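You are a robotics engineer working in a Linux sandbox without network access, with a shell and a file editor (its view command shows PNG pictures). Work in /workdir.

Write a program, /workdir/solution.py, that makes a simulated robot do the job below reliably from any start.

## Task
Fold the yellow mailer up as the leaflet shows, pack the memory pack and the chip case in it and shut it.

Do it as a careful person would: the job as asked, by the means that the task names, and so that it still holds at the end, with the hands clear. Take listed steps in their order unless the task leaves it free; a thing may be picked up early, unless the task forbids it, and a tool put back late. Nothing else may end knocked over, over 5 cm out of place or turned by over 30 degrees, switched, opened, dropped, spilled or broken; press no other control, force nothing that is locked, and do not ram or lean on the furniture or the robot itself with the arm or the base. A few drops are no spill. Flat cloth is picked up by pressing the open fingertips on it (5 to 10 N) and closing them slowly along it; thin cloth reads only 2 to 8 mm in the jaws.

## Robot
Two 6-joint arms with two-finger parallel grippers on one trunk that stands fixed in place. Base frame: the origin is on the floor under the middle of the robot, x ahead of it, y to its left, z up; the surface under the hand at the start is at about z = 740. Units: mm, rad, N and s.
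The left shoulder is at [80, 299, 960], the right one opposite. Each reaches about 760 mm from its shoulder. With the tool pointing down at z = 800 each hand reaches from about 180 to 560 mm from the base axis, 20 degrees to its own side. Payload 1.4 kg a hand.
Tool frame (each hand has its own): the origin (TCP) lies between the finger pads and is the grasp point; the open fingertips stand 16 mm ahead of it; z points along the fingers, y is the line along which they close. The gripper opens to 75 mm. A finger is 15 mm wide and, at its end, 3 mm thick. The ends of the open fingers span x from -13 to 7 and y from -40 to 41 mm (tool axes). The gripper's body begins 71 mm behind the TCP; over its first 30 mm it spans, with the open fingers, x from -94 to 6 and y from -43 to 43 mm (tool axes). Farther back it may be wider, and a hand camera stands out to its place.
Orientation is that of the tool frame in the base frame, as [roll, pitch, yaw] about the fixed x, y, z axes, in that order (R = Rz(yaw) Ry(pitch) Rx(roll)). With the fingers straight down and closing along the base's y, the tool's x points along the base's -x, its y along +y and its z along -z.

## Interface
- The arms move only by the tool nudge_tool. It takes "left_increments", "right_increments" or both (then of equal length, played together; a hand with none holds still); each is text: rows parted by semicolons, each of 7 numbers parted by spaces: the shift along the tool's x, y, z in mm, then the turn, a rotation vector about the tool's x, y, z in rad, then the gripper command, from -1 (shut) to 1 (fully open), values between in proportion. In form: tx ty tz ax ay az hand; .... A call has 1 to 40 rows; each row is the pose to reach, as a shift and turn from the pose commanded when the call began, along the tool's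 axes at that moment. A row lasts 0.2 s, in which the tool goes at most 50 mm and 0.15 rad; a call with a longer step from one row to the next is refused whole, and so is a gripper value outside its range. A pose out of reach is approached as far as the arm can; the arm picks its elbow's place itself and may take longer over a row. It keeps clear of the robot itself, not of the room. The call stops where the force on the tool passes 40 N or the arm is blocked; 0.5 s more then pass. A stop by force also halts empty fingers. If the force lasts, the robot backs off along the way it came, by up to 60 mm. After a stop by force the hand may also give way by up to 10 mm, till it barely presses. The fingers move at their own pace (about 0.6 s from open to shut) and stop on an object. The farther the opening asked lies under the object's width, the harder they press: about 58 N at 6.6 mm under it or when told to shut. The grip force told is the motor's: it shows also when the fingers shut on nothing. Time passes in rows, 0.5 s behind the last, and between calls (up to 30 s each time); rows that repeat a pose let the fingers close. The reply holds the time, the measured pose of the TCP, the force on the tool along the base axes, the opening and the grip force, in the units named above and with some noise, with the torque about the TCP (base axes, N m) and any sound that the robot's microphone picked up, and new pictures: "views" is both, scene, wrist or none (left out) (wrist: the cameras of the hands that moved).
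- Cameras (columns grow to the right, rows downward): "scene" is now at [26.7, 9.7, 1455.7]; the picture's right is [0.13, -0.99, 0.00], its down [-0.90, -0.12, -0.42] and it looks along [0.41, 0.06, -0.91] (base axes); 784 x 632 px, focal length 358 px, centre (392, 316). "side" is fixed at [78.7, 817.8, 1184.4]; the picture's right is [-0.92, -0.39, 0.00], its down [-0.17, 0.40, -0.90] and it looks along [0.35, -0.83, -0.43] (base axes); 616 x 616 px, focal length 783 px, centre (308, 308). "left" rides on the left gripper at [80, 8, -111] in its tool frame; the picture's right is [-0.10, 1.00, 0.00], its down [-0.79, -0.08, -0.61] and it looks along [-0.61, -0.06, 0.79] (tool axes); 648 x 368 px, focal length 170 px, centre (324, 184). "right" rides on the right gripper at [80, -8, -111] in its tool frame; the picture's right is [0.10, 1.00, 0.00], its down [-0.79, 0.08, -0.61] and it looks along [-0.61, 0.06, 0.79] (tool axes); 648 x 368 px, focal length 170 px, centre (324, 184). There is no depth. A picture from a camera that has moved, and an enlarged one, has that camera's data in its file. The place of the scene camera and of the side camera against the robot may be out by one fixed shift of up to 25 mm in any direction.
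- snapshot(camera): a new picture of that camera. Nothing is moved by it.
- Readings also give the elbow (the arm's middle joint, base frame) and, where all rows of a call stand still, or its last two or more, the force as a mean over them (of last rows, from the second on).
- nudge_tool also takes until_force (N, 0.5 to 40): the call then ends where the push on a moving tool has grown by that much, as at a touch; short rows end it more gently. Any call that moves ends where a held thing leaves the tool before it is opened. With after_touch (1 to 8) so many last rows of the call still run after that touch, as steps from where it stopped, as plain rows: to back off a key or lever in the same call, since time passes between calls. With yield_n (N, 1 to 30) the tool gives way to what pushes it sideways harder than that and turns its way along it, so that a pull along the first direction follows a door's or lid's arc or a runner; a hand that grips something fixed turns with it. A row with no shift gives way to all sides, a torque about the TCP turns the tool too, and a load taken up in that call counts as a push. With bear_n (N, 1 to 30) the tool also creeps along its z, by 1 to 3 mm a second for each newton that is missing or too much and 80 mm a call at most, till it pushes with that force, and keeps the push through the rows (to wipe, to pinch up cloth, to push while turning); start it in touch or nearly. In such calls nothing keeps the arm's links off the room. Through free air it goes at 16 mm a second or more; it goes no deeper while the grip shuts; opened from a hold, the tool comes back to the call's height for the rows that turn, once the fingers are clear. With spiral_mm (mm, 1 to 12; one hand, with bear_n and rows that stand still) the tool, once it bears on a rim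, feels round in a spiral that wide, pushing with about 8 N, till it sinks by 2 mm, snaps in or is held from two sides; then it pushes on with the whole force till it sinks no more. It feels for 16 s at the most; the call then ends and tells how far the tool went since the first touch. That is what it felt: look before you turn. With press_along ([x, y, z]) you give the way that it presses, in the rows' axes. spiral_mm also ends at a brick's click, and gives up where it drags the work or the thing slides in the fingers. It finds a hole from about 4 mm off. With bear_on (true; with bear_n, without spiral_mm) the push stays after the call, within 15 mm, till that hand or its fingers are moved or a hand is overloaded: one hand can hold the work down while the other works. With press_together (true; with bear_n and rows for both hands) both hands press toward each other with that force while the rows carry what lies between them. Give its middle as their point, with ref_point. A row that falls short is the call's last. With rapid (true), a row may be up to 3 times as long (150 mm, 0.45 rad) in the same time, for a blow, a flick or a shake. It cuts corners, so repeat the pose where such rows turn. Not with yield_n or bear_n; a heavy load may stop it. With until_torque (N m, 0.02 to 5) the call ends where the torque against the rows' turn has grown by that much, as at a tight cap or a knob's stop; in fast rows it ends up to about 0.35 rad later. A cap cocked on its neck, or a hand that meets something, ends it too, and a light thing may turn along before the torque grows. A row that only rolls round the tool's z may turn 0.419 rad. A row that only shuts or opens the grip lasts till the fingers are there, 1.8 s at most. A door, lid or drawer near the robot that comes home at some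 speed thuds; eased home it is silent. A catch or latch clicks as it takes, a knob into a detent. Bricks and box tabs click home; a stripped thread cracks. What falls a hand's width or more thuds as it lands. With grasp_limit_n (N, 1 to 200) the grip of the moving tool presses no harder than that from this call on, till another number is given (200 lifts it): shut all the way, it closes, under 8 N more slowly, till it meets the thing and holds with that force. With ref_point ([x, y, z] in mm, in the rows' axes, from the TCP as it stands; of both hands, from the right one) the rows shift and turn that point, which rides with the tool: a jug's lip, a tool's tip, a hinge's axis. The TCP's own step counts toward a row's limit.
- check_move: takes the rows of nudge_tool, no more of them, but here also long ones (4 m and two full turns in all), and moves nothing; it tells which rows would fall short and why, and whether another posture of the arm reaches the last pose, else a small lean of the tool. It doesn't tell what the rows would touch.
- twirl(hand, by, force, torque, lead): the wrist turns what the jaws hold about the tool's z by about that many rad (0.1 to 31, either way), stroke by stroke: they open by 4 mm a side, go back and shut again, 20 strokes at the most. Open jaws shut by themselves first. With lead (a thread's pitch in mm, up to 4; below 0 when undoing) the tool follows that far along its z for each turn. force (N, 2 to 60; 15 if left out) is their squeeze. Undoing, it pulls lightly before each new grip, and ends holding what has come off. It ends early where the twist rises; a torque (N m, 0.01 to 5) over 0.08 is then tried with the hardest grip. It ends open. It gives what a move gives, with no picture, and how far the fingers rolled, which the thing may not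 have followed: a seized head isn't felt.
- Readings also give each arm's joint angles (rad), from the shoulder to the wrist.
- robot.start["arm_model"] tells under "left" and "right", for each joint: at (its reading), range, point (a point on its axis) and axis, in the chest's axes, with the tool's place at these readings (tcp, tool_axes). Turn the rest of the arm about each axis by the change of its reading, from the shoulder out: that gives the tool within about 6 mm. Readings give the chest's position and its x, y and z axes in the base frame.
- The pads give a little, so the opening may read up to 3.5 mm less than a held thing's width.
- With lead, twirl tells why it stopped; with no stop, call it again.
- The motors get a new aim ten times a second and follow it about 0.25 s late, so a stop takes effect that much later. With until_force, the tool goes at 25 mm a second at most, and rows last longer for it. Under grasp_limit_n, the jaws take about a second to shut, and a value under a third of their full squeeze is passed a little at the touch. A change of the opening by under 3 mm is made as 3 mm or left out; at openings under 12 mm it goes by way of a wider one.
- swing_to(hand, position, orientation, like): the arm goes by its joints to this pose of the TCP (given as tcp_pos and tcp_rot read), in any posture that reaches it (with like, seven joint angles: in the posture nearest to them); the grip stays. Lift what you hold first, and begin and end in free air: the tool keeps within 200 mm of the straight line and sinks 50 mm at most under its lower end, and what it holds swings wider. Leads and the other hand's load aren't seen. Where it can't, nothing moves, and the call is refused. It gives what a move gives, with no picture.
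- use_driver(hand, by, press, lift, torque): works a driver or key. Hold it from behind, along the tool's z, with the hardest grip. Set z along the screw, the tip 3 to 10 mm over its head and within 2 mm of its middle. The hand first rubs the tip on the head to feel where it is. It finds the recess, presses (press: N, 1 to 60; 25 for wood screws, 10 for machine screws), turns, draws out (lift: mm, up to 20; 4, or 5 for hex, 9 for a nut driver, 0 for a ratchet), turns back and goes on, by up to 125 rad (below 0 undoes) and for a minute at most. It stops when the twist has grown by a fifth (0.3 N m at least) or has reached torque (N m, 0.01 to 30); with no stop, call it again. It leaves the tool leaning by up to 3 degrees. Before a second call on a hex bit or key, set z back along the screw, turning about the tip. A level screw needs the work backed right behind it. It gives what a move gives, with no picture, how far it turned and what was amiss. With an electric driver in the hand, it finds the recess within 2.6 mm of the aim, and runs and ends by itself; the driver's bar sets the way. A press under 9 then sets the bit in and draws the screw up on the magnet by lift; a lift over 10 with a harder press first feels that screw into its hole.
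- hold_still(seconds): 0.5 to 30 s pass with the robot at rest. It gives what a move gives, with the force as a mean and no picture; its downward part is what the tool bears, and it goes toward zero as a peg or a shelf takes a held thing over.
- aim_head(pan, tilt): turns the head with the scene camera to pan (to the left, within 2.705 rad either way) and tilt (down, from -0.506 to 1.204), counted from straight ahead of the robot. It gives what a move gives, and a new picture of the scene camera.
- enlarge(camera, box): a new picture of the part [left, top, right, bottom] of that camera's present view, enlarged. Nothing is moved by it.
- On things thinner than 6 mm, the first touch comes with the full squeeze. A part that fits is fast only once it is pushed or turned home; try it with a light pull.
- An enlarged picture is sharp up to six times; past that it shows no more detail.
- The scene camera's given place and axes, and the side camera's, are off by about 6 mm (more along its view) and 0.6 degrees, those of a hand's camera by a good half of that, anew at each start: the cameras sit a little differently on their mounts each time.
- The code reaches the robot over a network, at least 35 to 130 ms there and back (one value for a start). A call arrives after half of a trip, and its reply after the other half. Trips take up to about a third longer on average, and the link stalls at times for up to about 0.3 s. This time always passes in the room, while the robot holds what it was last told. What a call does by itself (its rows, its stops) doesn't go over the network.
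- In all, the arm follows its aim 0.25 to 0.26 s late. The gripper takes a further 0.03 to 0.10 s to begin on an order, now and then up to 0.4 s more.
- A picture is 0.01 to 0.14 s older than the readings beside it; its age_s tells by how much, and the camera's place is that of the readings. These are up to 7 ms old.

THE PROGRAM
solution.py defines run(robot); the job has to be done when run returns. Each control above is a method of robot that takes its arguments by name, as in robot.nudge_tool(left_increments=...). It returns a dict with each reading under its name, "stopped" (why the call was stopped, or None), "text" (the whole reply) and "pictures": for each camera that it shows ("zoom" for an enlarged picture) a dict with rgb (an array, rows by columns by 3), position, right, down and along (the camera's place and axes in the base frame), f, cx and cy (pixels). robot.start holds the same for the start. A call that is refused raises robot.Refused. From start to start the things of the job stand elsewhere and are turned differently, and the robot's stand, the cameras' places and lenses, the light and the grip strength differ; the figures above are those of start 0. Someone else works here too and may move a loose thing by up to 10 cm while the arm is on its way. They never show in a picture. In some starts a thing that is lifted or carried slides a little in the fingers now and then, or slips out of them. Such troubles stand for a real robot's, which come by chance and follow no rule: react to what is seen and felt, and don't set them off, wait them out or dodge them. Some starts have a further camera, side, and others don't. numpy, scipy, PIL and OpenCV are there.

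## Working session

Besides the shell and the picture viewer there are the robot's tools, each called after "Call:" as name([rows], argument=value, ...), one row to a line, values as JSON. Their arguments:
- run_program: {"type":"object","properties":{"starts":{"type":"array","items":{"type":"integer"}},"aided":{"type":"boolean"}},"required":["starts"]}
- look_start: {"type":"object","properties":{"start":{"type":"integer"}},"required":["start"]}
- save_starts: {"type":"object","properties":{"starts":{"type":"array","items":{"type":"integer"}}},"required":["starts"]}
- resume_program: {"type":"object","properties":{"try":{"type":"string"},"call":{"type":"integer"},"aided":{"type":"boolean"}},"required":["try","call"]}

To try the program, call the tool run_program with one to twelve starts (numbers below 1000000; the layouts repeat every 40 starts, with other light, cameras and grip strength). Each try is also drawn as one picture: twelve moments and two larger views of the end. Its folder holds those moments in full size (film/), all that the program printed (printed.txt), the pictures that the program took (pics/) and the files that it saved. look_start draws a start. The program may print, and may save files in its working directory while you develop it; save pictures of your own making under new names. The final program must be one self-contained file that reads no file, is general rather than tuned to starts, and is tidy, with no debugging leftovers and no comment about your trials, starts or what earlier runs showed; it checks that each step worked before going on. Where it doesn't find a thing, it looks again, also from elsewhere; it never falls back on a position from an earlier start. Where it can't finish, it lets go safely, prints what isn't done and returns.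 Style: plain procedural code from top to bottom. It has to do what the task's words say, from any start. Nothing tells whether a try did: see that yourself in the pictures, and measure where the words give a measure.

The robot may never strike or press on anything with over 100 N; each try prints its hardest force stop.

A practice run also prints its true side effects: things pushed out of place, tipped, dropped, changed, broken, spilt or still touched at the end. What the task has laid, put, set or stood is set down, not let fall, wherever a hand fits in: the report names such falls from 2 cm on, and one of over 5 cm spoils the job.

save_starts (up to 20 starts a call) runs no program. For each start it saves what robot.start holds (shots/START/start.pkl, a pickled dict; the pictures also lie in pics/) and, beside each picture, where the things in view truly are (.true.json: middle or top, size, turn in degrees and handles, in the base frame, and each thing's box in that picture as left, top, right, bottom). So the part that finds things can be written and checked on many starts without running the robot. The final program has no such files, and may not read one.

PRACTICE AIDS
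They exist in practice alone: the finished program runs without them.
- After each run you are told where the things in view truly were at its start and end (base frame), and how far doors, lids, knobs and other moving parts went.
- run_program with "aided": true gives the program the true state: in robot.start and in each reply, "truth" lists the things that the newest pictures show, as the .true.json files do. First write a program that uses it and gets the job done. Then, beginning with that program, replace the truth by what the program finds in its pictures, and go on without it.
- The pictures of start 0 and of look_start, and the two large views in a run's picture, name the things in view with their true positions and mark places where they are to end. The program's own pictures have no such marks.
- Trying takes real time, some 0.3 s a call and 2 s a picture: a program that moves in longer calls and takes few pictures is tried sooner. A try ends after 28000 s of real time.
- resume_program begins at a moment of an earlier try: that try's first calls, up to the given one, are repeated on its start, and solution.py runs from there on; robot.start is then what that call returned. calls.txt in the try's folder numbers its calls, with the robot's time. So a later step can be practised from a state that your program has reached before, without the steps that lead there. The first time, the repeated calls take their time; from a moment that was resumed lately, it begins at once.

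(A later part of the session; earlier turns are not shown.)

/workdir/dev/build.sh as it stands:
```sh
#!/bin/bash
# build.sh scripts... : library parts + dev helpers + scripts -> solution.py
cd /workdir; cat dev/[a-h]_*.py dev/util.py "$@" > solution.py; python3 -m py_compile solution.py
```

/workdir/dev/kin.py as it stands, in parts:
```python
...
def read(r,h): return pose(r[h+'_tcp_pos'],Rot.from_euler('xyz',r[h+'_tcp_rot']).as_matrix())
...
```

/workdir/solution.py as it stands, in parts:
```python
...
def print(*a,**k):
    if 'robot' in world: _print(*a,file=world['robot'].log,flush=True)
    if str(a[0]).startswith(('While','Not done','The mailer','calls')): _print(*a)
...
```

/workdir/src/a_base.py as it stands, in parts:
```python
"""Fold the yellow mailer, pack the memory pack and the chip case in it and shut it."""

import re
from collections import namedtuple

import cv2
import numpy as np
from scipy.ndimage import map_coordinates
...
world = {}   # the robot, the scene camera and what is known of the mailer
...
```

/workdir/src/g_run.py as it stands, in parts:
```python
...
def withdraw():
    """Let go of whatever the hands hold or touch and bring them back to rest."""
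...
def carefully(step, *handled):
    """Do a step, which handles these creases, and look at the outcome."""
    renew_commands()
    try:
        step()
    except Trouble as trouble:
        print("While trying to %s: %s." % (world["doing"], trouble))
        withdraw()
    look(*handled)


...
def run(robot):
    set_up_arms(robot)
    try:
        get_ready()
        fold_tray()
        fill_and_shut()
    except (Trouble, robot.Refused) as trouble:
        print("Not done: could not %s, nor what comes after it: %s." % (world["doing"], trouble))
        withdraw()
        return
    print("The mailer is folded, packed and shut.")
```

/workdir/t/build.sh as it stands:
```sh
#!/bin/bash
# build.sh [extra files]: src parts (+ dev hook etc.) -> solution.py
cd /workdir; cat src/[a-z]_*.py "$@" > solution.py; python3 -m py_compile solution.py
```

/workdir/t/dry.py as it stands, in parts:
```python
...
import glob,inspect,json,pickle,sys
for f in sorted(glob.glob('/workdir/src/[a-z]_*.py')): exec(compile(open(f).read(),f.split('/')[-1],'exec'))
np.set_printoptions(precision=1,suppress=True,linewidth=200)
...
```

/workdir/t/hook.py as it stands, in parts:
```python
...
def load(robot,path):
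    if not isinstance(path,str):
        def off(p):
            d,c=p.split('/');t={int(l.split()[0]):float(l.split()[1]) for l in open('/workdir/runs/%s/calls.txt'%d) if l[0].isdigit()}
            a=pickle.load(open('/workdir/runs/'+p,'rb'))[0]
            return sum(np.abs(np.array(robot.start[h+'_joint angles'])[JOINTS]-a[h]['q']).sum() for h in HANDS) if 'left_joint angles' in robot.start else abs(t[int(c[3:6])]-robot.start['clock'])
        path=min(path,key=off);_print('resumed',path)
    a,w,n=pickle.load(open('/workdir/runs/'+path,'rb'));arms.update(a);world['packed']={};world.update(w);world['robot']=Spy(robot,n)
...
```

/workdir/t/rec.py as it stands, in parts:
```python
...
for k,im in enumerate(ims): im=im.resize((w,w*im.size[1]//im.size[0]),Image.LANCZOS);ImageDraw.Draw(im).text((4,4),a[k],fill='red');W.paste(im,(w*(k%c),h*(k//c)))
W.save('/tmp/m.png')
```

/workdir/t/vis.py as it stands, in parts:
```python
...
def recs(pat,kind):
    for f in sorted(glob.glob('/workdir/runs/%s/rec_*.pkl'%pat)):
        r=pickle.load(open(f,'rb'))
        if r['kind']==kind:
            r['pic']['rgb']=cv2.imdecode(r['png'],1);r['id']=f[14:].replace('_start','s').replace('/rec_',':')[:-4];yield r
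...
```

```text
truly, at the start (base frame, mm): yellow mailer middle [474.0, 45.0, 741.0], turned -85.0 degrees; memory pack middle [464.0, 347.0, 748.0], turned 24.0 degrees; yellow mailer inside top [478.0, 45.0, 743.0], turned -85.0 degrees; chip case middle [543.0, -303.0, 748.0], turned -2.0 degrees; yellow mailer right front ear middle [403.0, -71.0, 741.0], turned to -0.0 degrees (shut 90.0, open 0.0); yellow mailer front wall middle [394.0, 38.0, 741.0], turned to 0.0 degrees (shut 90.0, open 0.0); yellow mailer right outer wall middle [484.0, -75.0, 741.0], turned to -0.0 degrees (shut 90.0, open 0.0); yellow mailer right wall top middle [486.0, -108.0, 741.0], turned to -0.0 degrees (shut 90.0, open 0.0); yellow mailer right inner wall middle [489.0, -140.0, 741.0], turned to -0.0 degrees (shut 90.0, open 0.0); yellow mailer left front ear middle [386.0, 148.0, 741.0], turned to -0.0 degrees (shut 90.0, open 0.0); yellow mailer right back ear middle [562.0, -58.0, 741.0], turned to 0.0 degrees (shut 90.0, open 0.0); yellow mailer left outer wall middle [464.0, 165.0, 741.0], turned to -0.0 degrees (shut 90.0, open 0.0); yellow mailer back wall middle [555.0, 51.0, 741.0], turned to -0.0 degrees (shut 90.0, open 0.0); yellow mailer left wall top middle [462.0, 198.0, 741.0], turned to -0.0 degrees (shut 90.0, open 0.0); yellow mailer left inner wall middle [459.0, 230.0, 741.0], turned to -0.0 degrees (shut 90.0, open 0.0); yellow mailer right lid wing middle [642.0, -43.0, 741.0], turned to 0.0 degrees (shut 90.0, open 0.0)
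truly, at the end (base frame, mm): yellow mailer middle [386.0, 10.0, 741.0], turned -92.0 degrees; memory pack middle [395.0, 7.0, 751.0], turned -93.0 degrees; yellow mailer inside top [390.0, 10.0, 743.0], turned -92.0 degrees; chip case middle [391.0, 9.0, 767.0], turned -1.0 degrees; yellow mailer left wall top middle [389.0, 97.0, 800.0], turned to 91.6 degrees (shut 90.0, open 0.0); yellow mailer left front ear middle [359.0, 98.0, 770.0], turned to 89.4 degrees (shut 90.0, open 0.0); yellow mailer right wall top middle [384.0, -78.0, 800.0], turned to 92.9 degrees (shut 90.0, open 0.0); yellow mailer left outer wall middle [389.0, 101.0, 771.0], turned to 89.5 degrees (shut 90.0, open 0.0); yellow mailer right front ear middle [354.0, -77.0, 770.0], turned to 89.4 degrees (shut 90.0, open 0.0); yellow mailer left inner wall middle [389.0, 94.0, 772.0], turned to 87.7 degrees (shut 90.0, open 0.0); yellow mailer left lid wing middle [390.0, 90.0, 777.0], turned to 89.0 degrees (shut 90.0, open 0.0); yellow mailer right outer wall middle [384.0, -81.0, 771.0], turned to 89.5 degrees (shut 90.0, open 0.0); yellow mailer right inner wall middle [384.0, -74.0, 771.0], turned to 86.4 degrees (shut 90.0, open 0.0); yellow mailer right lid wing middle [385.0, -70.0, 777.0], turned to 90.2 degrees (shut 90.0, open 0.0); yellow mailer left back ear middle [417.0, 97.0, 769.0], turned to 89.5 degrees (shut 90.0, open 0.0); yellow mailer right back ear middle [412.0, -79.0, 769.0], turned to 89.5 degrees (shut 90.0, open 0.0)
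truly, parts that move: yellow mailer right front ear turns from 90 (shut) to 0 (open) degrees: -0 at the start, -25.3 to 155.1 on the way, 89.4 at the end; yellow mailer front wall turns from 90 (shut) to 0 (open) degrees: 0 at the start, -4.3 to 147.7 on the way, 89.2 at the end; yellow mailer right outer wall turns from 90 (shut) to 0 (open) degrees: -0 at the start, -0.1 to 90.4 on the way, 89.5 at the end; yellow mailer right wall top turns from 90 (shut) to 0 (open) degrees: -0 at the start, -0.2 to 93.6 on the way, 92.9 at the end; yellow mailer right inner wall turns from 90 (shut) to 0 (open) degrees: -0 at the start, -0 to 109.7 on the way, 86.4 at the end; yellow mailer left front ear turns from 90 (shut) to 0 (open) degrees: -0 at the start, -25.3 to 158.9 on the way, 89.4 at the end; yellow mailer right back ear turns from 90 (shut) to 0 (open) degrees: 0 at the start, -33.9 to 159.4 on the way, 89.5 at the end; yellow mailer left outer wall turns from 90 (shut) to 0 (open) degrees: -0 at the start, -0.1 to 90.5 on the way, 89.5 at the end
The mailer is folded, packed and shut.
calls 482 clock 1031.5 clicks 2

start 87: the program ran to its end; ended at 1061 s after 502 calls; force stops 1, the hardest at 40 N; side effects: none; picture: runs/113_start87/film.png
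truly, at the start (base frame, mm): yellow mailer middle [480.0, -106.0, 741.0], turned -93.0 degrees; memory pack middle [490.0, 266.0, 748.0], turned -39.0 degrees; yellow mailer inside top [484.0, -106.0, 743.0], turned -93.0 degrees; chip case middle [469.0, -394.0, 748.0], turned 9.0 degrees; yellow mailer left front ear middle [406.0, 8.0, 741.0], turned to -0.0 degrees (shut 90.0, open 0.0); yellow mailer left inner wall middle [489.0, 79.0, 741.0], turned to -0.0 degrees (shut 90.0, open 0.0); yellow mailer left wall top middle [487.0, 47.0, 741.0], turned to -0.0 degrees (shut 90.0, open 0.0); yellow mailer left outer wall middle [486.0, 15.0, 741.0], turned to -0.0 degrees (shut 90.0, open 0.0); yellow mailer front wall middle [399.0, -102.0, 741.0], turned to 0.0 degrees (shut 90.0, open 0.0); yellow mailer right front ear middle [395.0, -212.0, 741.0], turned to -0.0 degrees (shut 90.0, open 0.0); yellow mailer left back ear middle [565.0, 0.0, 741.0], turned to 0.0 degrees (shut 90.0, open 0.0); yellow mailer right outer wall middle [474.0, -226.0, 741.0], turned to -0.0 degrees (shut 90.0, open 0.0); yellow mailer right wall top middle [472.0, -259.0, 741.0], turned to -0.0 degrees (shut 90.0, open 0.0); yellow mailer right inner wall middle [470.0, -291.0, 741.0], turned to -0.0 degrees (shut 90.0, open 0.0); yellow mailer back wall middle [561.0, -110.0, 741.0], turned to -0.0 degrees (shut 90.0, open 0.0); yellow mailer right back ear middle [554.0, -220.0, 741.0], turned to 0.0 degrees (shut 90.0, open 0.0)
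truly, at the end (base frame, mm): yellow mailer middle [388.0, 3.0, 741.0], turned -89.0 degrees; memory pack middle [395.0, 2.0, 751.0], turned -91.0 degrees; yellow mailer inside top [392.0, 3.0, 743.0], turned -89.0 degrees; chip case middle [396.0, 1.0, 767.0], turned 2.0 degrees; yellow mailer left wall top middle [387.0, 90.0, 800.0], turned to 93.7 degrees (shut 90.0, open 0.0); yellow mailer left front ear middle [357.0, 90.0, 770.0], turned to 89.4 degrees (shut 90.0, open 0.0); yellow mailer left outer wall middle [387.0, 94.0, 771.0], turned to 89.5 degrees (shut 90.0, open 0.0); yellow mailer right wall top middle [389.0, -85.0, 800.0], turned to 93.5 degrees (shut 90.0, open 0.0); yellow mailer right front ear middle [359.0, -85.0, 770.0], turned to 89.4 degrees (shut 90.0, open 0.0); yellow mailer left inner wall middle [387.0, 87.0, 771.0], turned to 85.5 degrees (shut 90.0, open 0.0); yellow mailer left lid wing middle [388.0, 83.0, 777.0], turned to 89.0 degrees (shut 90.0, open 0.0); yellow mailer right outer wall middle [389.0, -88.0, 771.0], turned to 89.5 degrees (shut 90.0, open 0.0); yellow mailer right inner wall middle [389.0, -81.0, 771.0], turned to 85.8 degrees (shut 90.0, open 0.0); yellow mailer left back ear middle [415.0, 91.0, 769.0], turned to 89.5 degrees (shut 90.0, open 0.0); yellow mailer right lid wing middle [390.0, -76.0, 777.0], turned to 91.3 degrees (shut 90.0, open 0.0); yellow mailer right back ear middle [417.0, -85.0, 769.0], turned to 89.5 degrees (shut 90.0, open 0.0)
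truly, parts that move: yellow mailer left front ear turns from 90 (shut) to 0 (open) degrees: -0 at the start, -21.2 to 156 on the way, 89.4 at the end; yellow mailer left inner wall turns from 90 (shut) to 0 (open) degrees: -0 at the start, -0.1 to 108.2 on the way, 85.5 at the end; yellow mailer left wall top turns from 90 (shut) to 0 (open) degrees: -0 at the start, -0 to 94.6 on the way, 93.7 at the end; yellow mailer left outer wall turns from 90 (shut) to 0 (open) degrees: -0 at the start, -0.2 to 90.5 on the way, 89.5 at the end; yellow mailer front wall turns from 90 (shut) to 0 (open) degrees: 0 at the start, -4.6 to 146.1 on the way, 89.2 at the end; yellow mailer right front ear turns from 90 (shut) to 0 (open) degrees: -0 at the start, -21.2 to 154.6 on the way, 89.4 at the end; yellow mailer left back ear turns from 90 (shut) to 0 (open) degrees: 0 at the start, -30.8 to 160.8 on the way, 89.5 at the end; yellow mailer right outer wall turns from 90 (shut) to 0 (open) degrees: -0 at the start, -0.1 to 90.4 on the way, 89.5 at the end
While trying to roll the right side wall: the arms were stopped (stopped in row 7 (right hand): the force on the tool passed its limit at 40 N (the readings are from after the stop); the commanded pose is now the measured one).
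The mailer is folded, packed and shut.
calls 502 clock 1061.2 clicks 2

start 88: the program ran to its end; ended at 1046 s after 481 calls; force stops 0; side effects: none; picture: runs/113_start88/film.png
truly, at the start (base frame, mm): yellow mailer middle [483.0, -49.0, 741.0], turned -41.0 degrees; memory pack middle [510.0, 353.0, 748.0], turned 15.0 degrees; yellow mailer inside top [486.0, -46.0, 743.0], turned -41.0 degrees; chip case middle [490.0, -289.0, 748.0], turned -29.0 degrees; yellow mailer left inner wall middle [344.0, 73.0, 741.0], turned to -0.0 degrees (shut 90.0, open 0.0); yellow mailer left wall top middle [368.0, 52.0, 741.0], turned to -0.0 degrees (shut 90.0, open 0.0); yellow mailer left outer wall middle [393.0, 31.0, 741.0], turned to -0.0 degrees (shut 90.0, open 0.0); yellow mailer left back ear middle [453.0, 84.0, 741.0], turned to 0.0 degrees (shut 90.0, open 0.0); yellow mailer left front ear middle [348.0, -36.0, 741.0], turned to -0.0 degrees (shut 90.0, open 0.0); yellow mailer left lid wing middle [513.0, 139.0, 741.0], turned to 0.0 degrees (shut 90.0, open 0.0); yellow mailer back wall middle [537.0, 13.0, 741.0], turned to -0.0 degrees (shut 90.0, open 0.0); yellow mailer front wall middle [430.0, -109.0, 741.0], turned to 0.0 degrees (shut 90.0, open 0.0); yellow mailer lid middle [589.0, 72.0, 741.0], turned to -0.0 degrees (shut 90.0, open 0.0); yellow mailer tuck flap middle [639.0, 129.0, 741.0], turned to -0.0 degrees (shut 90.0, open 0.0); yellow mailer right back ear middle [618.0, -61.0, 741.0], turned to 0.0 degrees (shut 90.0, open 0.0); yellow mailer right outer wall middle [574.0, -128.0, 741.0], turned to -0.0 degrees (shut 90.0, open 0.0)
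truly, at the end (base frame, mm): yellow mailer middle [384.0, 3.0, 741.0], turned -92.0 degrees; memory pack middle [393.0, 1.0, 751.0], turned -93.0 degrees; yellow mailer inside top [388.0, 2.0, 743.0], turned -92.0 degrees; chip case middle [389.0, 2.0, 767.0], turned -2.0 degrees; yellow mailer right wall top middle [381.0, -85.0, 800.0], turned to 92.5 degrees (shut 90.0, open 0.0); yellow mailer right front ear middle [352.0, -84.0, 770.0], turned to 89.4 degrees (shut 90.0, open 0.0); yellow mailer left wall top middle [387.0, 90.0, 800.0], turned to 93.8 degrees (shut 90.0, open 0.0); yellow mailer left front ear middle [358.0, 91.0, 770.0], turned to 89.4 degrees (shut 90.0, open 0.0); yellow mailer right outer wall middle [381.0, -88.0, 771.0], turned to 89.5 degrees (shut 90.0, open 0.0); yellow mailer left outer wall middle [387.0, 94.0, 771.0], turned to 89.5 degrees (shut 90.0, open 0.0); yellow mailer right inner wall middle [382.0, -81.0, 772.0], turned to 86.8 degrees (shut 90.0, open 0.0); yellow mailer right lid wing middle [383.0, -77.0, 777.0], turned to 89.0 degrees (shut 90.0, open 0.0); yellow mailer left inner wall middle [387.0, 86.0, 771.0], turned to 85.5 degrees (shut 90.0, open 0.0); yellow mailer left lid wing middle [388.0, 82.0, 777.0], turned to 89.0 degrees (shut 90.0, open 0.0); yellow mailer right back ear middle [410.0, -86.0, 769.0], turned to 89.5 degrees (shut 90.0, open 0.0); yellow mailer left back ear middle [416.0, 89.0, 769.0], turned to 89.5 degrees (shut 90.0, open 0.0)
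truly, parts that move: yellow mailer left inner wall turns from 90 (shut) to 0 (open) degrees: -0 at the start, -0.1 to 108.6 on the way, 85.5 at the end; yellow mailer left wall top turns from 90 (shut) to 0 (open) degrees: -0 at the start, -0 to 95.1 on the way, 93.8 at the end; yellow mailer left outer wall turns from 90 (shut) to 0 (open) degrees: -0 at the start, -0.2 to 90.5 on the way, 89.5 at the end; yellow mailer left back ear turns from 90 (shut) to 0 (open) degrees: 0 at the start, -31.7 to 161.7 on the way, 89.5 at the end; yellow mailer left front ear turns from 90 (shut) to 0 (open) degrees: -0 at the start, -21.6 to 157.4 on the way, 89.4 at the end; yellow mailer left lid wing turns from 90 (shut) to 0 (open) degrees: 0 at the start, 0 to 150 on the way, 89 at the end; yellow mailer back wall turns from 90 (shut) to 0 (open) degrees: -0 at the start, -0.1 to 149.5 on the way, 91.2 at the end; yellow mailer front wall turns from 90 (shut) to 0 (open) degrees: 0 at the start, -4.4 to 146.3 on the way, 89.2 at the end
The mailer is folded, packed and shut.
calls 481 clock 1045.7 clicks 2

start 89: the program ran to its end; ended at 1017 s after 480 calls; force stops 0; side effects: none; picture: runs/113_start89/film.png
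truly, at the start (base frame, mm): yellow mailer middle [370.0, 122.0, 741.0], turned -20.0 degrees; memory pack middle [339.0, 468.0, 748.0], turned 114.0 degrees; yellow mailer inside top [371.0, 126.0, 743.0], turned -20.0 degrees; chip case middle [363.0, -183.0, 748.0], turned 24.0 degrees; yellow mailer left front ear middle [240.0, 84.0, 741.0], turned to -0.0 degrees (shut 90.0, open 0.0); yellow mailer front wall middle [343.0, 46.0, 741.0], turned to 0.0 degrees (shut 90.0, open 0.0); yellow mailer left lid wing middle [329.0, 307.0, 741.0], turned to 0.0 degrees (shut 90.0, open 0.0); yellow mailer left back ear middle [293.0, 234.0, 741.0], turned to 0.0 degrees (shut 90.0, open 0.0); yellow mailer left outer wall middle [257.0, 163.0, 741.0], turned to -0.0 degrees (shut 90.0, open 0.0); yellow mailer left wall top middle [226.0, 174.0, 741.0], turned to -0.0 degrees (shut 90.0, open 0.0); yellow mailer right front ear middle [447.0, 10.0, 741.0], turned to -0.0 degrees (shut 90.0, open 0.0); yellow mailer left inner wall middle [196.0, 184.0, 741.0], turned to -0.0 degrees (shut 90.0, open 0.0); yellow mailer lid middle [424.0, 273.0, 741.0], turned to -0.0 degrees (shut 90.0, open 0.0); yellow mailer back wall middle [397.0, 198.0, 741.0], turned to -0.0 degrees (shut 90.0, open 0.0); yellow mailer right outer wall middle [484.0, 82.0, 741.0], turned to -0.0 degrees (shut 90.0, open 0.0); yellow mailer tuck flap middle [450.0, 344.0, 741.0], turned to -0.0 degrees (shut 90.0, open 0.0)
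truly, at the end (base frame, mm): yellow mailer middle [386.0, 8.0, 741.0], turned -89.0 degrees; memory pack middle [396.0, 13.0, 751.0], turned -91.0 degrees; yellow mailer inside top [390.0, 8.0, 743.0], turned -89.0 degrees; chip case middle [396.0, 7.0, 767.0], turned 0.0 degrees; yellow mailer right wall top middle [388.0, -80.0, 800.0], turned to 91.8 degrees (shut 90.0, open 0.0); yellow mailer right front ear middle [359.0, -80.0, 770.0], turned to 89.4 degrees (shut 90.0, open 0.0); yellow mailer left wall top middle [385.0, 96.0, 800.0], turned to 92.4 degrees (shut 90.0, open 0.0); yellow mailer left front ear middle [356.0, 95.0, 770.0], turned to 89.4 degrees (shut 90.0, open 0.0); yellow mailer right outer wall middle [388.0, -83.0, 771.0], turned to 89.5 degrees (shut 90.0, open 0.0); yellow mailer left outer wall middle [385.0, 99.0, 771.0], turned to 89.5 degrees (shut 90.0, open 0.0); yellow mailer right inner wall middle [388.0, -76.0, 772.0], turned to 87.5 degrees (shut 90.0, open 0.0); yellow mailer right lid wing middle [389.0, -71.0, 777.0], turned to 89.8 degrees (shut 90.0, open 0.0); yellow mailer left inner wall middle [385.0, 92.0, 772.0], turned to 86.9 degrees (shut 90.0, open 0.0); yellow mailer left lid wing middle [386.0, 88.0, 777.0], turned to 89.0 degrees (shut 90.0, open 0.0); yellow mailer right back ear middle [416.0, -79.0, 769.0], turned to 89.5 degrees (shut 90.0, open 0.0); yellow mailer left back ear middle [413.0, 96.0, 769.0], turned to 89.5 degrees (shut 90.0, open 0.0)
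truly, parts that move: yellow mailer left front ear turns from 90 (shut) to 0 (open) degrees: -0 at the start, -23.5 to 161.3 on the way, 89.4 at the end; yellow mailer front wall turns from 90 (shut) to 0 (open) degrees: 0 at the start, -6.1 to 147 on the way, 89.3 at the end; yellow mailer left lid wing turns from 90 (shut) to 0 (open) degrees: 0 at the start, 0 to 149.7 on the way, 89 at the end; yellow mailer left back ear turns from 90 (shut) to 0 (open) degrees: 0 at the start, -36 to 161.6 on the way, 89.5 at the end; yellow mailer left outer wall turns from 90 (shut) to 0 (open) degrees: -0 at the start, -0.1 to 90.5 on the way, 89.5 at the end; yellow mailer left wall top turns from 90 (shut) to 0 (open) degrees: -0 at the start, -0 to 94 on the way, 92.4 at the end; yellow mailer right front ear turns from 90 (shut) to 0 (open) degrees: -0 at the start, -23.5 to 154.6 on the way, 89.4 at the end; yellow mailer left inner wall turns from 90 (shut) to 0 (open) degrees: -0 at the start, -0 to 111 on the way, 86.9 at the end
The mailer is folded, packed and shut.
calls 480 clock 1017.1 clicks 2

start 90: the program ran to its end; ended at 1090 s after 510 calls; force stops 0; side effects: none; picture: runs/113_start90/film.png
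truly, at the start (base frame, mm): yellow mailer middle [461.0, 134.0, 741.0], turned -105.0 degrees; memory pack middle [483.0, 416.0, 748.0], turned 131.0 degrees; yellow mailer inside top [464.0, 133.0, 743.0], turned -105.0 degrees; chip case middle [545.0, -285.0, 748.0], turned 33.0 degrees; yellow mailer left front ear middle [411.0, 261.0, 741.0], turned to -0.0 degrees (shut 90.0, open 0.0); yellow mailer left inner wall middle [507.0, 313.0, 741.0], turned to -0.0 degrees (shut 90.0, open 0.0); yellow mailer left wall top middle [499.0, 283.0, 741.0], turned to -0.0 degrees (shut 90.0, open 0.0); yellow mailer left outer wall middle [491.0, 251.0, 741.0], turned to -0.0 degrees (shut 90.0, open 0.0); yellow mailer front wall middle [383.0, 154.0, 741.0], turned to 0.0 degrees (shut 90.0, open 0.0)
truly, at the end (base frame, mm): yellow mailer middle [378.0, 6.0, 741.0], turned -93.0 degrees; memory pack middle [389.0, 5.0, 751.0], turned 85.0 degrees; chip case middle [386.0, 2.0, 767.0], turned -4.0 degrees; yellow mailer left wall top middle [382.0, 93.0, 800.0], turned to 94.0 degrees (shut 90.0, open 0.0); yellow mailer right wall top middle [374.0, -82.0, 800.0], turned to 93.1 degrees (shut 90.0, open 0.0); yellow mailer left front ear middle [352.0, 94.0, 770.0], turned to 89.4 degrees (shut 90.0, open 0.0); yellow mailer right front ear middle [344.0, -81.0, 770.0], turned to 89.4 degrees (shut 90.0, open 0.0); yellow mailer left outer wall middle [382.0, 96.0, 771.0], turned to 89.5 degrees (shut 90.0, open 0.0); yellow mailer right outer wall middle [373.0, -85.0, 771.0], turned to 89.5 degrees (shut 90.0, open 0.0); yellow mailer left inner wall middle [382.0, 89.0, 771.0], turned to 85.3 degrees (shut 90.0, open 0.0); yellow mailer left lid wing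 middle [383.0, 85.0, 777.0], turned to 89.0 degrees (shut 90.0, open 0.0); yellow mailer right inner wall middle [374.0, -78.0, 771.0], turned to 86.2 degrees (shut 90.0, open 0.0); yellow mailer right lid wing middle [375.0, -74.0, 777.0], turned to 90.2 degrees (shut 90.0, open 0.0); yellow mailer right back ear middle [402.0, -83.0, 769.0], turned to 89.5 degrees (shut 90.0, open 0.0); yellow mailer left back ear middle [410.0, 92.0, 769.0], turned to 89.5 degrees (shut 90.0, open 0.0); yellow mailer front wall middle [326.0, 8.0, 771.0], turned to 89.2 degrees (shut 90.0, open 0.0)
truly, parts that move: yellow mailer left front ear turns from 90 (shut) to 0 (open) degrees: -0 at the start, -21 to 158.2 on the way, 89.4 at the end; yellow mailer left inner wall turns from 90 (shut) to 0 (open) degrees: -0 at the start, -0.1 to 110.1 on the way, 85.3 at the end; yellow mailer left wall top turns from 90 (shut) to 0 (open) degrees: -0 at the start, -0 to 94.8 on the way, 94 at the end; yellow mailer left outer wall turns from 90 (shut) to 0 (open) degrees: -0 at the start, -0.1 to 90.5 on the way, 89.5 at the end; yellow mailer front wall turns from 90 (shut) to 0 (open) degrees: 0 at the start, -4.3 to 146.1 on the way, 89.2 at the end; yellow mailer right front ear turns from 90 (shut) to 0 (open) degrees: -0 at the start, -21 to 158.4 on the way, 89.4 at the end; yellow mailer left back ear turns from 90 (shut) to 0 (open) degrees: 0 at the start, -35.6 to 161.7 on the way, 89.5 at the end; yellow mailer right inner wall turns from 90 (shut) to 0 (open) degrees: -0 at the start, -0 to 108.4 on the way, 86.2 at the end
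The mailer is folded, packed and shut.
calls 510 clock 1090.2 clicks 2

start 92: the program ran to its end; ended at 1014 s after 487 calls; force stops 0; side effects: none; picture: runs/113_start92/film.png
truly, at the start (base frame, mm): yellow mailer middle [407.0, 9.0, 741.0], turned -60.0 degrees; memory pack middle [459.0, 304.0, 748.0], turned -25.0 degrees; yellow mailer inside top [410.0, 11.0, 743.0], turned -60.0 degrees; chip case middle [418.0, -346.0, 748.0], turned 40.0 degrees; yellow mailer front wall middle [337.0, -31.0, 741.0], turned to 0.0 degrees (shut 90.0, open 0.0); yellow mailer right front ear middle [393.0, -126.0, 741.0], turned to -0.0 degrees (shut 90.0, open 0.0); yellow mailer left front ear middle [283.0, 64.0, 741.0], turned to -0.0 degrees (shut 90.0, open 0.0); yellow mailer right outer wall middle [467.0, -95.0, 741.0], turned to -0.0 degrees (shut 90.0, open 0.0); yellow mailer right wall top middle [484.0, -124.0, 741.0], turned to -0.0 degrees (shut 90.0, open 0.0); yellow mailer right inner wall middle [500.0, -152.0, 741.0], turned to -0.0 degrees (shut 90.0, open 0.0); yellow mailer left outer wall middle [347.0, 113.0, 741.0], turned to -0.0 degrees (shut 90.0, open 0.0); yellow mailer back wall middle [477.0, 50.0, 741.0], turned to -0.0 degrees (shut 90.0, open 0.0); yellow mailer right back ear middle [531.0, -46.0, 741.0], turned to 0.0 degrees (shut 90.0, open 0.0); yellow mailer left wall top middle [330.0, 142.0, 741.0], turned to -0.0 degrees (shut 90.0, open 0.0); yellow mailer left inner wall middle [314.0, 170.0, 741.0], turned to -0.0 degrees (shut 90.0, open 0.0); yellow mailer left back ear middle [421.0, 144.0, 741.0], turned to 0.0 degrees (shut 90.0, open 0.0)
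truly, at the end (base frame, mm): yellow mailer middle [393.0, 11.0, 741.0], turned -89.0 degrees; memory pack middle [400.0, 10.0, 751.0], turned -90.0 degrees; yellow mailer inside top [397.0, 11.0, 743.0], turned -89.0 degrees; chip case middle [396.0, 9.0, 767.0], turned 1.0 degrees; yellow mailer left wall top middle [391.0, 99.0, 800.0], turned to 90.9 degrees (shut 90.0, open 0.0); yellow mailer right wall top middle [394.0, -77.0, 800.0], turned to 94.1 degrees (shut 90.0, open 0.0); yellow mailer left front ear middle [362.0, 98.0, 770.0], turned to 89.4 degrees (shut 90.0, open 0.0); yellow mailer right front ear middle [364.0, -77.0, 770.0], turned to 89.4 degrees (shut 90.0, open 0.0); yellow mailer left outer wall middle [391.0, 102.0, 771.0], turned to 89.5 degrees (shut 90.0, open 0.0); yellow mailer right outer wall middle [394.0, -80.0, 771.0], turned to 89.6 degrees (shut 90.0, open 0.0); yellow mailer left inner wall middle [391.0, 95.0, 772.0], turned to 88.4 degrees (shut 90.0, open 0.0); yellow mailer left lid wing middle [393.0, 91.0, 777.0], turned to 89.0 degrees (shut 90.0, open 0.0); yellow mailer right inner wall middle [394.0, -73.0, 771.0], turned to 85.2 degrees (shut 90.0, open 0.0); yellow mailer right lid wing middle [395.0, -69.0, 777.0], turned to 89.5 degrees (shut 90.0, open 0.0); yellow mailer left back ear middle [420.0, 99.0, 769.0], turned to 89.5 degrees (shut 90.0, open 0.0); yellow mailer right back ear middle [422.0, -76.0, 769.0], turned to 89.5 degrees (shut 90.0, open 0.0)
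truly, parts that move: yellow mailer front wall turns from 90 (shut) to 0 (open) degrees: 0 at the start, -4.1 to 148.2 on the way, 89.2 at the end; yellow mailer right front ear turns from 90 (shut) to 0 (open) degrees: -0 at the start, -26.7 to 151.7 on the way, 89.4 at the end; yellow mailer left front ear turns from 90 (shut) to 0 (open) degrees: -0 at the start, -26.7 to 163 on the way, 89.4 at the end; yellow mailer right outer wall turns from 90 (shut) to 0 (open) degrees: -0 at the start, -0.1 to 90.4 on the way, 89.6 at the end; yellow mailer right wall top turns from 90 (shut) to 0 (open) degrees: -0 at the start, -0.2 to 94.9 on the way, 94.1 at the end; yellow mailer right inner wall turns from 90 (shut) to 0 (open) degrees: -0 at the start, -0 to 109.6 on the way, 85.2 at the end; yellow mailer left outer wall turns from 90 (shut) to 0 (open) degrees: -0 at the start, -0.2 to 90.5 on the way, 89.5 at the end; yellow mailer back wall turns from 90 (shut) to 0 (open) degrees: -0 at the start, -0.1 to 151.2 on the way, 91.2 at the end
The mailer is folded, packed and shut.
calls 487 clock 1014.2 clicks 2

start 93: the program ran to its end; ended at 1147 s after 536 calls; force stops 0; side effects: none; picture: runs/113_start93/film.png
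truly, at the start (base frame, mm): yellow mailer middle [433.0, -126.0, 741.0], turned -94.0 degrees; memory pack middle [420.0, 244.0, 748.0], turned 52.0 degrees; yellow mailer inside top [437.0, -127.0, 743.0], turned -94.0 degrees; chip case middle [498.0, -434.0, 748.0], turned -22.0 degrees; yellow mailer right inner wall middle [419.0, -311.0, 741.0], turned to -0.0 degrees (shut 90.0, open 0.0); yellow mailer right wall top middle [422.0, -279.0, 741.0], turned to -0.0 degrees (shut 90.0, open 0.0); yellow mailer right front ear middle [345.0, -230.0, 741.0], turned to -0.0 degrees (shut 90.0, open 0.0); yellow mailer right outer wall middle [424.0, -246.0, 741.0], turned to -0.0 degrees (shut 90.0, open 0.0)
truly, at the end (base frame, mm): yellow mailer middle [387.0, 6.0, 741.0], turned -92.0 degrees; memory pack middle [395.0, 6.0, 751.0], turned -92.0 degrees; yellow mailer inside top [391.0, 6.0, 743.0], turned -92.0 degrees; chip case middle [395.0, 6.0, 767.0], turned -1.0 degrees; yellow mailer left wall top middle [389.0, 94.0, 800.0], turned to 93.9 degrees (shut 90.0, open 0.0); yellow mailer right wall top middle [384.0, -82.0, 800.0], turned to 92.7 degrees (shut 90.0, open 0.0); yellow mailer left front ear middle [360.0, 94.0, 770.0], turned to 89.5 degrees (shut 90.0, open 0.0); yellow mailer right front ear middle [355.0, -81.0, 770.0], turned to 89.4 degrees (shut 90.0, open 0.0); yellow mailer left outer wall middle [389.0, 97.0, 771.0], turned to 89.5 degrees (shut 90.0, open 0.0); yellow mailer right outer wall middle [384.0, -85.0, 771.0], turned to 89.5 degrees (shut 90.0, open 0.0); yellow mailer left inner wall middle [389.0, 90.0, 771.0], turned to 85.4 degrees (shut 90.0, open 0.0); yellow mailer left lid wing middle [390.0, 86.0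, 777.0], turned to 89.0 degrees (shut 90.0, open 0.0); yellow mailer right inner wall middle [384.0, -78.0, 772.0], turned to 86.6 degrees (shut 90.0, open 0.0); yellow mailer right lid wing middle [385.0, -74.0, 777.0], turned to 89.0 degrees (shut 90.0, open 0.0); yellow mailer left back ear middle [417.0, 93.0, 769.0], turned to 89.5 degrees (shut 90.0, open 0.0); yellow mailer right back ear middle [412.0, -82.0, 769.0], turned to 89.5 degrees (shut 90.0, open 0.0)
truly, parts that move: yellow mailer right inner wall turns from 90 (shut) to 0 (open) degrees: -0 at the start, -0 to 109.9 on the way, 86.6 at the end; yellow mailer right wall top turns from 90 (shut) to 0 (open) degrees: -0 at the start, -0.5 to 93.4 on the way, 92.7 at the end; yellow mailer right front ear turns from 90 (shut) to 0 (open) degrees: -0 at the start, -22.4 to 155.3 on the way, 89.4 at the end; yellow mailer right outer wall turns from 90 (shut) to 0 (open) degrees: -0 at the start, -0.1 to 90.4 on the way, 89.5 at the end; yellow mailer front wall turns from 90 (shut) to 0 (open) degrees: 0 at the start, -4.4 to 146.6 on the way, 89.2 at the end; yellow mailer right back ear turns from 90 (shut) to 0 (open) degrees: 0 at the start, -36.4 to 157.9 on the way, 89.5 at the end; yellow mailer back wall turns from 90 (shut) to 0 (open) degrees: -0 at the start, -0.1 to 150.8 on the way, 91.2 at the end; yellow mailer right lid wing turns from 90 (shut) to 0 (open) degrees: 0 at the start, 0 to 152.9 on the way, 89 at the end
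The mailer is folded, packed and shut.
calls 536 clock 1147.2 clicks 2
```

```bash
cd /workdir && for d in runs/113_*; do echo "== $d $(grep -c '^L' $d/log.txt) looks; $(grep '^L' $d/log.txt | sed 's/^[^[]*\[//; s/\].*//' | uniq -c | awk '$1>1' | tr -s ' \n' ' ')"; grep '^L' $d/log.txt | tail -1 | sed 's/.*moved//' | cut -c1-200; done; ls runs/113_start65/film; python3 - <<'E'
import glob,pickle,cv2,numpy as np
ims=[]
for d in sorted(glob.glob('/workdir/runs/113_*')):
    f=sorted(glob.glob(d+'/rec_*.pkl'))[-1];r=pickle.load(open(f,'rb'));im=cv2.imdecode(r['png'],1)[...,::-1];h,w=im.shape[:2]
    im=cv2.resize(np.ascontiguousarray(im[int(h*.42):int(h*.92),int(w*.2):int(w*.8)]),(400,270));cv2.putText(im,d[-2:],(5,22),0,0.8,(0,0,255),2);ims.append(im)
cv2.imwrite('/tmp/m.png',np.vstack([np.hstack(ims[k:k+4]) for k in (0,4,8)]))
E
```

```text
== runs/113_start65 22 looks;  3 slide the mailer to the middle 
 [0.5 4.5] -0.6 fr=87 ba=93 li=86 tu=87 lfe=91 lbe=94 lw=87 lo=90 lt=92 li=88 rfe=92 rbe=92 rw=90 ro=90 rt=91 ri=89 
== runs/113_start74 20 looks;  2 slide the mailer to the middle 
 [-2.2  5. ] -2.0 fr=86 ba=93 li=88 tu=87 lfe=92 lbe=92 lw=90 lo=90 lt=76 li=104 rfe=91 rbe=92 rw=88 ro=90 rt=90 ri=90 
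== runs/113_start83 22 looks;  3 slide the mailer to the middle 
 [-1.8  5. ] -0.8 fr=85 ba=92 li=90 tu=86 lfe=95 lbe=94 lw=92 lo=90 lt=89 li=86 rfe=91 rbe=91 rw=90 ro=90 rt=93 ri=87 
== runs/113_start84 23 looks;  4 slide the mailer to the middle 
 [-4.7  4. ] -0.2 fr=87 ba=93 li=86 tu=88 lfe=90 lbe=92 lw=88 lo=90 lt=61 li=118 rfe=90 rbe=92 rw=86 ro=90 rt=92 ri=88  ERR lt:92 li:87
== runs/113_start85 25 looks;  4 slide the mailer to the middle 2 roll the right side wall 2 pack the chip case 
 [-1.7  7.5] -0.1 fr=86 ba=93 li=88 tu=86 lfe=91 lbe=94 lw=92 lo=90 lt=81 li=98 rfe=90 rbe=92 rw=89 ro=90 rt=91 ri=89 
== runs/113_start86 22 looks;  3 slide the mailer to the middle 2 raise the front and the back wall 
 [-3.   7.5] -1.4 fr=86 ba=93 li=88 tu=86 lfe=91 lbe=94 lw=89 lo=90 lt=93 li=86 rfe=89 rbe=91 rw=90 ro=90 rt=93 ri=86 
== runs/113_start87 23 looks;  4 slide the mailer to the middle 
 [-7.4  7.1] -0.3 fr=85 ba=93 li=89 tu=86 lfe=91 lbe=94 lw=88 lo=90 lt=93 li=86 rfe=90 rbe=92 rw=92 ro=90 rt=89 ri=91 
== runs/113_start88 21 looks;  2 slide the mailer to the middle 
 [-1.5  2.2] -1.3 fr=86 ba=93 li=88 tu=115 lfe=91 lbe=94 lw=88 lo=90 lt=90 li=90 rfe=91 rbe=92 rw=87 ro=90 rt=85 ri=95 
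== runs/113_start89 21 looks;  2 slide the mailer to the middle 
 [-0.4  9.7] 1.9 fr=86 ba=93 li=88 tu=86 lfe=96 lbe=95 lw=89 lo=90 lt=92 li=88 rfe=90 rbe=92 rw=90 ro=90 rt=93 ri=87 
== runs/113_start90 24 looks;  4 slide the mailer to the middle 2 lift the side flaps 
 [-1.7 -1.8] -2.4 fr=86 ba=92 li=89 tu=86 lfe=90 lbe=94 lw=89 lo=90 lt=91 li=89 rfe=95 rbe=92 rw=92 ro=90 rt=93 ri=87 
== runs/113_start92 21 looks;  2 slide the mailer to the middle 
 [-0.4  9.8] -0.2 fr=86 ba=93 li=87 tu=86 lfe=96 lbe=95 lw=90 lo=90 lt=88 li=91 rfe=88 rbe=92 rw=90 ro=90 rt=93 ri=87 
== runs/113_start93 24 looks;  4 slide the mailer to the middle 2 roll the left side wall 
 [-0.5  4.8] -1.3 fr=86 ba=93 li=88 tu=87 lfe=94 lbe=94 lw=88 lo=90 lt=93 li=87 rfe=89 rbe=91 rw=89 ro=90 rt=93 ri=87 
00_0s.png
01_39s.png
02_76s.png
03_119s.png
04_169s.png
05_237s.png
06_380s.png
07_534s.png
08_697s.png
09_815s.png
10_954s.png
11_1090s.png
```

View /tmp/m.png

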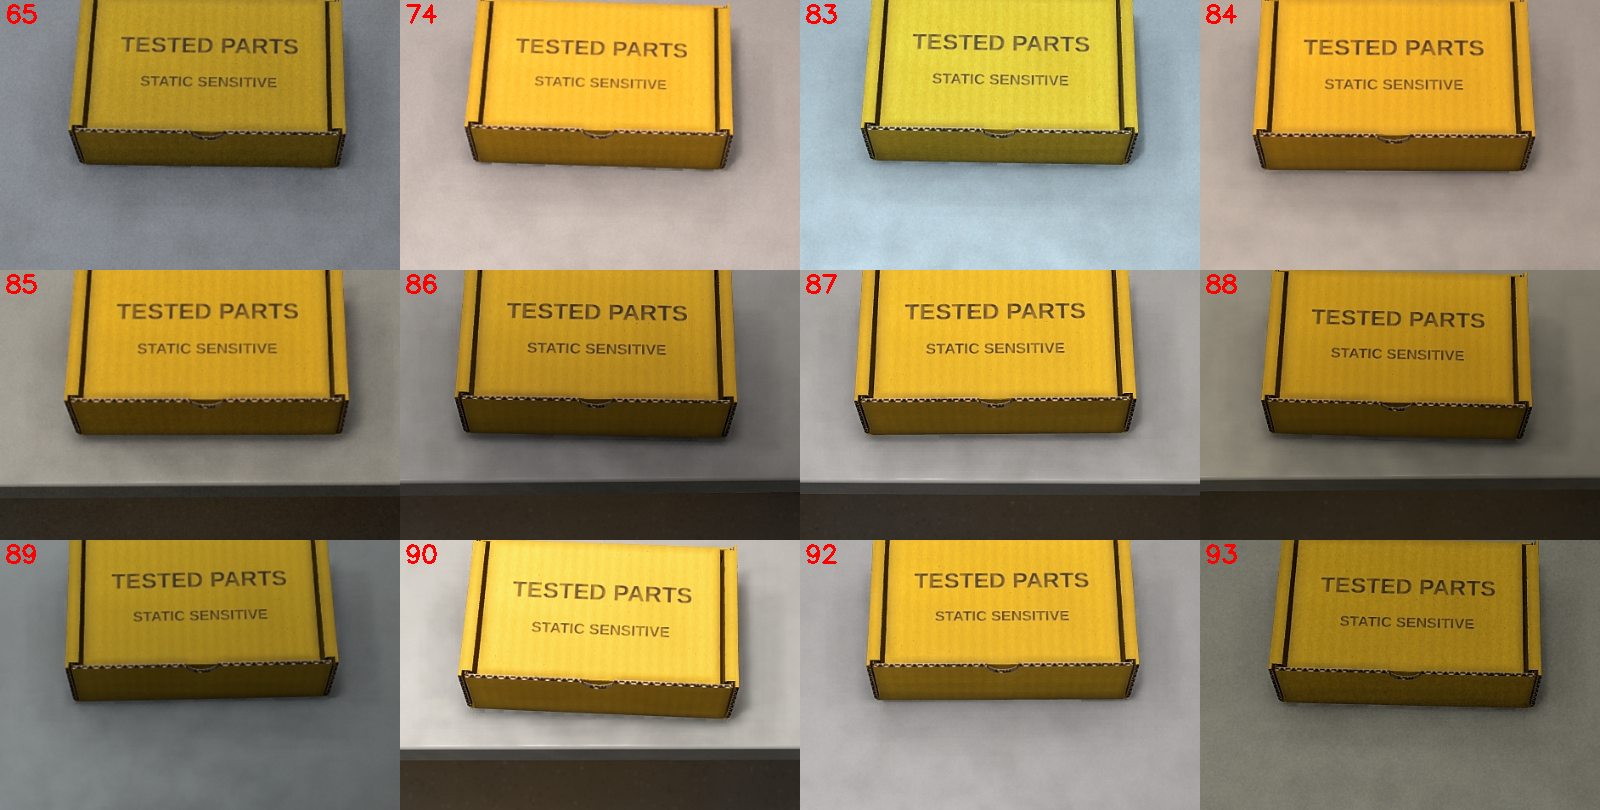

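```bash
cd /workdir && grep -v "^   call.*held thing" runs/113_start85/log.txt | grep -A14 "roll the right" | cut -c1-230 | head -34; echo; grep "raise the front\|lift the front" runs/113_start86/log.txt | cut -c1-230; echo; grep "side flaps" runs/113_start90/log.txt | cut -c1-230; echo; grep "roll the left\|click" runs/113_start93/log.txt | cut -c1-230; grep -h "roll the\|click" runs/113_start87/log.txt | cut -c1-230
```

```text
L344 768s [roll the right side wall] [385.3   0. ] -88.4 moved [0.  0.5] -0.2 fr=87 ba=89 tu=2 lfe=91 lbe=94 lo=90 lt=81 li=98 rfe=90 rbe=92 ro=53 rt=41 ri=68 
   call 366 ['roll_wall'] ['heard: click']
L372 828s [roll the right side wall] [386.3  -0.2] -87.9 moved [0.3 1. ] 0.5 fr=88 ba=90 tu=2 lfe=91 lbe=94 lo=90 lt=81 li=98 rfe=90 rbe=92 ro=89 rt=91 ri=89 
L381 852s [press the right side wall home] [386.3  -1.2] -87.9 moved [ 1. -0.] 0.0 fr=88 ba=90 tu=2 lfe=91 lbe=94 lo=90 lt=81 li=98 rfe=90 rbe=92 ro=90 rt=91 ri=89 
  item memory pack 300 c0.25 [524.4 390.3] 123 err [-0.5 -2.1]
  item memory pack 60 c0.26 [526.9 392.6] 123 err [2.  0.2]
  hold memory pack 35.3 [-2.4 -2.9  7.1] tilt 1
  hold memory pack 35.3 [-3.1 -1.9  2.3] tilt 15
  hold memory pack 35.3 [-1.8 -1.4  2.7] tilt 16
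L411 901s [pack the memory pack] [380.6   0.6] -85.5 moved [-2.  -5.7] 2.4 fr=88 ba=90 tu=2 lfe=91 lbe=94 lo=90 lt=81 li=98 rfe=90 rbe=92 ro=90 rt=91 ri=89 
  packed memory pack 45 c0.25 [0.8 8.3] 93 err [-0.5  0.5]
L427 931s [pack the chip case] [381.6  -2. ] -89.8 moved [2.  1.6] 0.2 fr=88 ba=90 lfe=91 lbe=94 lo=90 lt=81 li=98 rfe=90 rbe=92 ro=90 rt=91 ri=89 
  item chip case 300 c0.92 [ 416.4 -366.3] 0 err [-0.5  2.7]
  item chip case 60 c0.61 [ 416.  -368.3] 0 err [-0.9  0.7]
  hold chip case 47.2 [-9.1  1.3  9.6] tilt 1
  hold chip case 47.2 [-10.4  -0.5   9.1] tilt 0
  hold chip case 47.2 [-10.7  -2.2   9.9] tilt 1

L122 237s [lift the front and the back wall] [384.9  -4. ] -95.3 moved [4.  4.9] -5.3 fr=48 ba=38 
L134 260s [raise the front and the back wall] [381.5   2.6] -90.2 moved [-2.6  1.5] -0.2 fr=48 ba=38 
L158 335s [raise the front and the back wall] [382.9   2.8] -89.9 moved [-0.2  1.4] 0.3 fr=84 ba=88 lfe=-11 lbe=-13 rfe=-8 rbe=-14 

L258 578s [lift the side flaps] [383.2  -0.3] -87.2 moved [ 0.5 -1.3] -0.2 fr=82 ba=87 lfe=90 lbe=94 lt=18 rfe=95 rbe=92 ri=9 
L267 600s [lift the side flaps] [381.7   0.7] -87.2 moved [-1.1 -1.4] -0.0 fr=82 ba=87 lfe=90 lbe=94 lo=7 lt=18 li=2 rfe=95 rbe=92 rt=6 ri=15 

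L292 652s [roll the left side wall] [384.5   1.3] -88.2 moved [-1.   1.3] -0.1 fr=83 ba=86 li=4 lfe=94 lbe=94 lo=55 lt=26 li=85 rfe=89 rbe=91 rw=2 rt=17  ERR lt:46 li:65
   call 313 ['roll_wall'] ['heard: click']
L319 714s [roll the left side wall] [385.5   1.3] -88.4 moved [0. 1.] -0.2 fr=87 ba=86 li=4 lfe=94 lbe=94 lo=90 lt=93 li=87 rfe=89 rbe=91 rw=3 rt=17 
   call 359 ['roll_wall'] ['heard: click']
calls 536 clock 1147.2 clicks 2
   call 284 ['roll_wall'] ['heard: click']
L290 643s [roll the left side wall] [384.1  -1. ] -88.4 moved [0.  0.7] -0.3 fr=87 ba=87 li=4 lfe=91 lbe=94 lo=90 lt=84 li=96 rfe=90 rbe=92 rw=2 rt=13 
While trying to roll the right side wall: the arms were stopped (stopped in row 7 (right hand): the force on the tool passed its limit at 40 N (the readings are from after the stop); the commanded pose is now the measured one).
L329 725s [roll the right side wall] [384.7  -0.1] -88.3 moved [0.3 1. ] 0.1 fr=87 ba=87 li=4 lfe=91 lbe=94 lo=90 lt=93 li=86 rfe=90 rbe=92 rw=2 ro=90 rt=89 ri=91 
   call 338 ['press_wall'] ['heard: click']
calls 502 clock 1061.2 clicks 2
```

```bash
cd /workdir && python3 - <<'E'
def rep(p,a,b):
    s=open('/workdir/src/'+p).read();assert s.count(a)==1,(p,a);open('/workdir/src/'+p,'w').write(s.replace(a,b))
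rep('g_run.py','''        print("Not done: could not %s, nor what comes after it: %s." % (world["doing"], trouble))
        withdraw()
        return
''','''        print("Not done: could not %s, nor what comes after it: %s." % (world["doing"], trouble))
        try:
            withdraw()
        except (Trouble, robot.Refused) as trouble:
            print("The hands are not back at rest: %s." % trouble)
        return
''')
rep('g_run.py','''    except Trouble as trouble:
        print("While trying''','''    except (Trouble, world["robot"].Refused) as trouble:
        print("While trying''')
rep('a_base.py','''"""Fold the yellow mailer, pack the memory pack and the chip case in it and shut it."""
''','''"""Fold the yellow mailer, pack the memory pack and the chip case in it and shut it.

The flat blank serves as the target on which the cameras and the soft arms are calibrated. It is then slid in front
of the robot and folded crease by crease, each one far enough to stay. After every step a model of the mailer is
fitted to a picture, and a step that has not worked is done again.
"""
''')
E
t/build.sh; wc -l solution.py; grep -n -i "truth\|debug\|pickle\|open(\|start [0-9]\|trial\|TODO" solution.py; python3 - <<'E'
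import ast,re
src=open('/workdir/solution.py').read();t=ast.parse(src)
names=[n.name for n in t.body if isinstance(n,(ast.FunctionDef,ast.ClassDef))]+[x.id for n in t.body if isinstance(n,ast.Assign) for y in n.targets for x in ast.walk(y) if isinstance(x,ast.Name)]
print('unused',[n for n in names if len(re.findall(r'\b%s\b'%n,src))<2]); print('dups',{n for n in names if names.count(n)>1})
E
grep -n "#" solution.py | grep -v "# ----" | cut -c1-150; cp solution.py /workdir/dev/final_v1.py
```

```text
1665 solution.py
687:                while (value := likeness(picture, trial := np.clip(state + step, *STATE_LIMITS), belief)) > best:
688:                    state, best = trial, value
698:            trials = [state] + [np.r_[state[:k], shape, state[k + len(shape):]] for shape in shapes]
699:            state = max(trials, key=lambda trial: likeness(picture, trial, belief))
708:    pixels_per_mm, trials = (spot[:2] - spot[2]).T, []
715:        trials.append((value, state))
716:    trials.sort(key=lambda trial: -trial[0])
717:    found = [refine(picture, state, belief, (16, 8, 4), small_changes()[:3]) for _, state in trials[:3]]
842:        trial = {**arm, **model(y)}
843:        seen = [difference(T, tip_at(trial, q) @ trial["mount"]) * [1, 1, 1, 200, 200, 200]
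845:        felt = [2 * (tip_at(trial, q)[2, 3] - height) for q, height in arm["touches"]]
unused ['run']
dups set()
22:# Per item: its size, the mix of log colours by which it stands out and the least contrast that this has to give;
23:# the hand that takes it, that hand's lean and its place along the item; its place, turn and tilt in the mailer.
30:arms = {}    # per hand: kinematics, calibration and the state of its command
31:world = {}   # the robot, the scene camera and what is known of the mailer
100:# A hand's pose is that of the end of its fingertips, with the tool's axes.
101:# A stance is such a pose, the push to give there (force and moment) and the opening of the jaws.
110:# A joint moves only while its command leads it by its friction, and gives under load like a spring.
252:        # A stop sets the command of both arms back to where they are.
356:# Mailer frame: origin in the middle of the floor, u to the right, v toward the lid, z up.
428:# Stances are written in the mailer frame as for the right hand, and mirrored for the left.
432:WORK = flat_pose(380, 0, -90)       # where the mailer is folded
433:ASKEW = flat_pose(380, 0, -43)      # where both hands have room for the first fold
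598:# A state of the mailer is its x, y and yaw and its folds. Drawings of many states are compared with the picture.
649:    # Only the strip of table between the robot's base plate and the leaflet's yellow pictures counts.
754:# An item's frame has its origin under its middle and x along its length.
916:FAR_LIMIT = 612    # the leaflet stands behind this
926:    if q is None or (T @ arm["mount"])[0, 3] < 200:    # nearer, the camera would meet the robot's base plate
1254:        # A wall that has sprung open is set upright by one finger, and its inner wall brought down by the other.
1392:    # The way over the wall leaves room for an item that has slid in the fingers.
1608:    # Pressing is safe where the blank shows that there is table.
```

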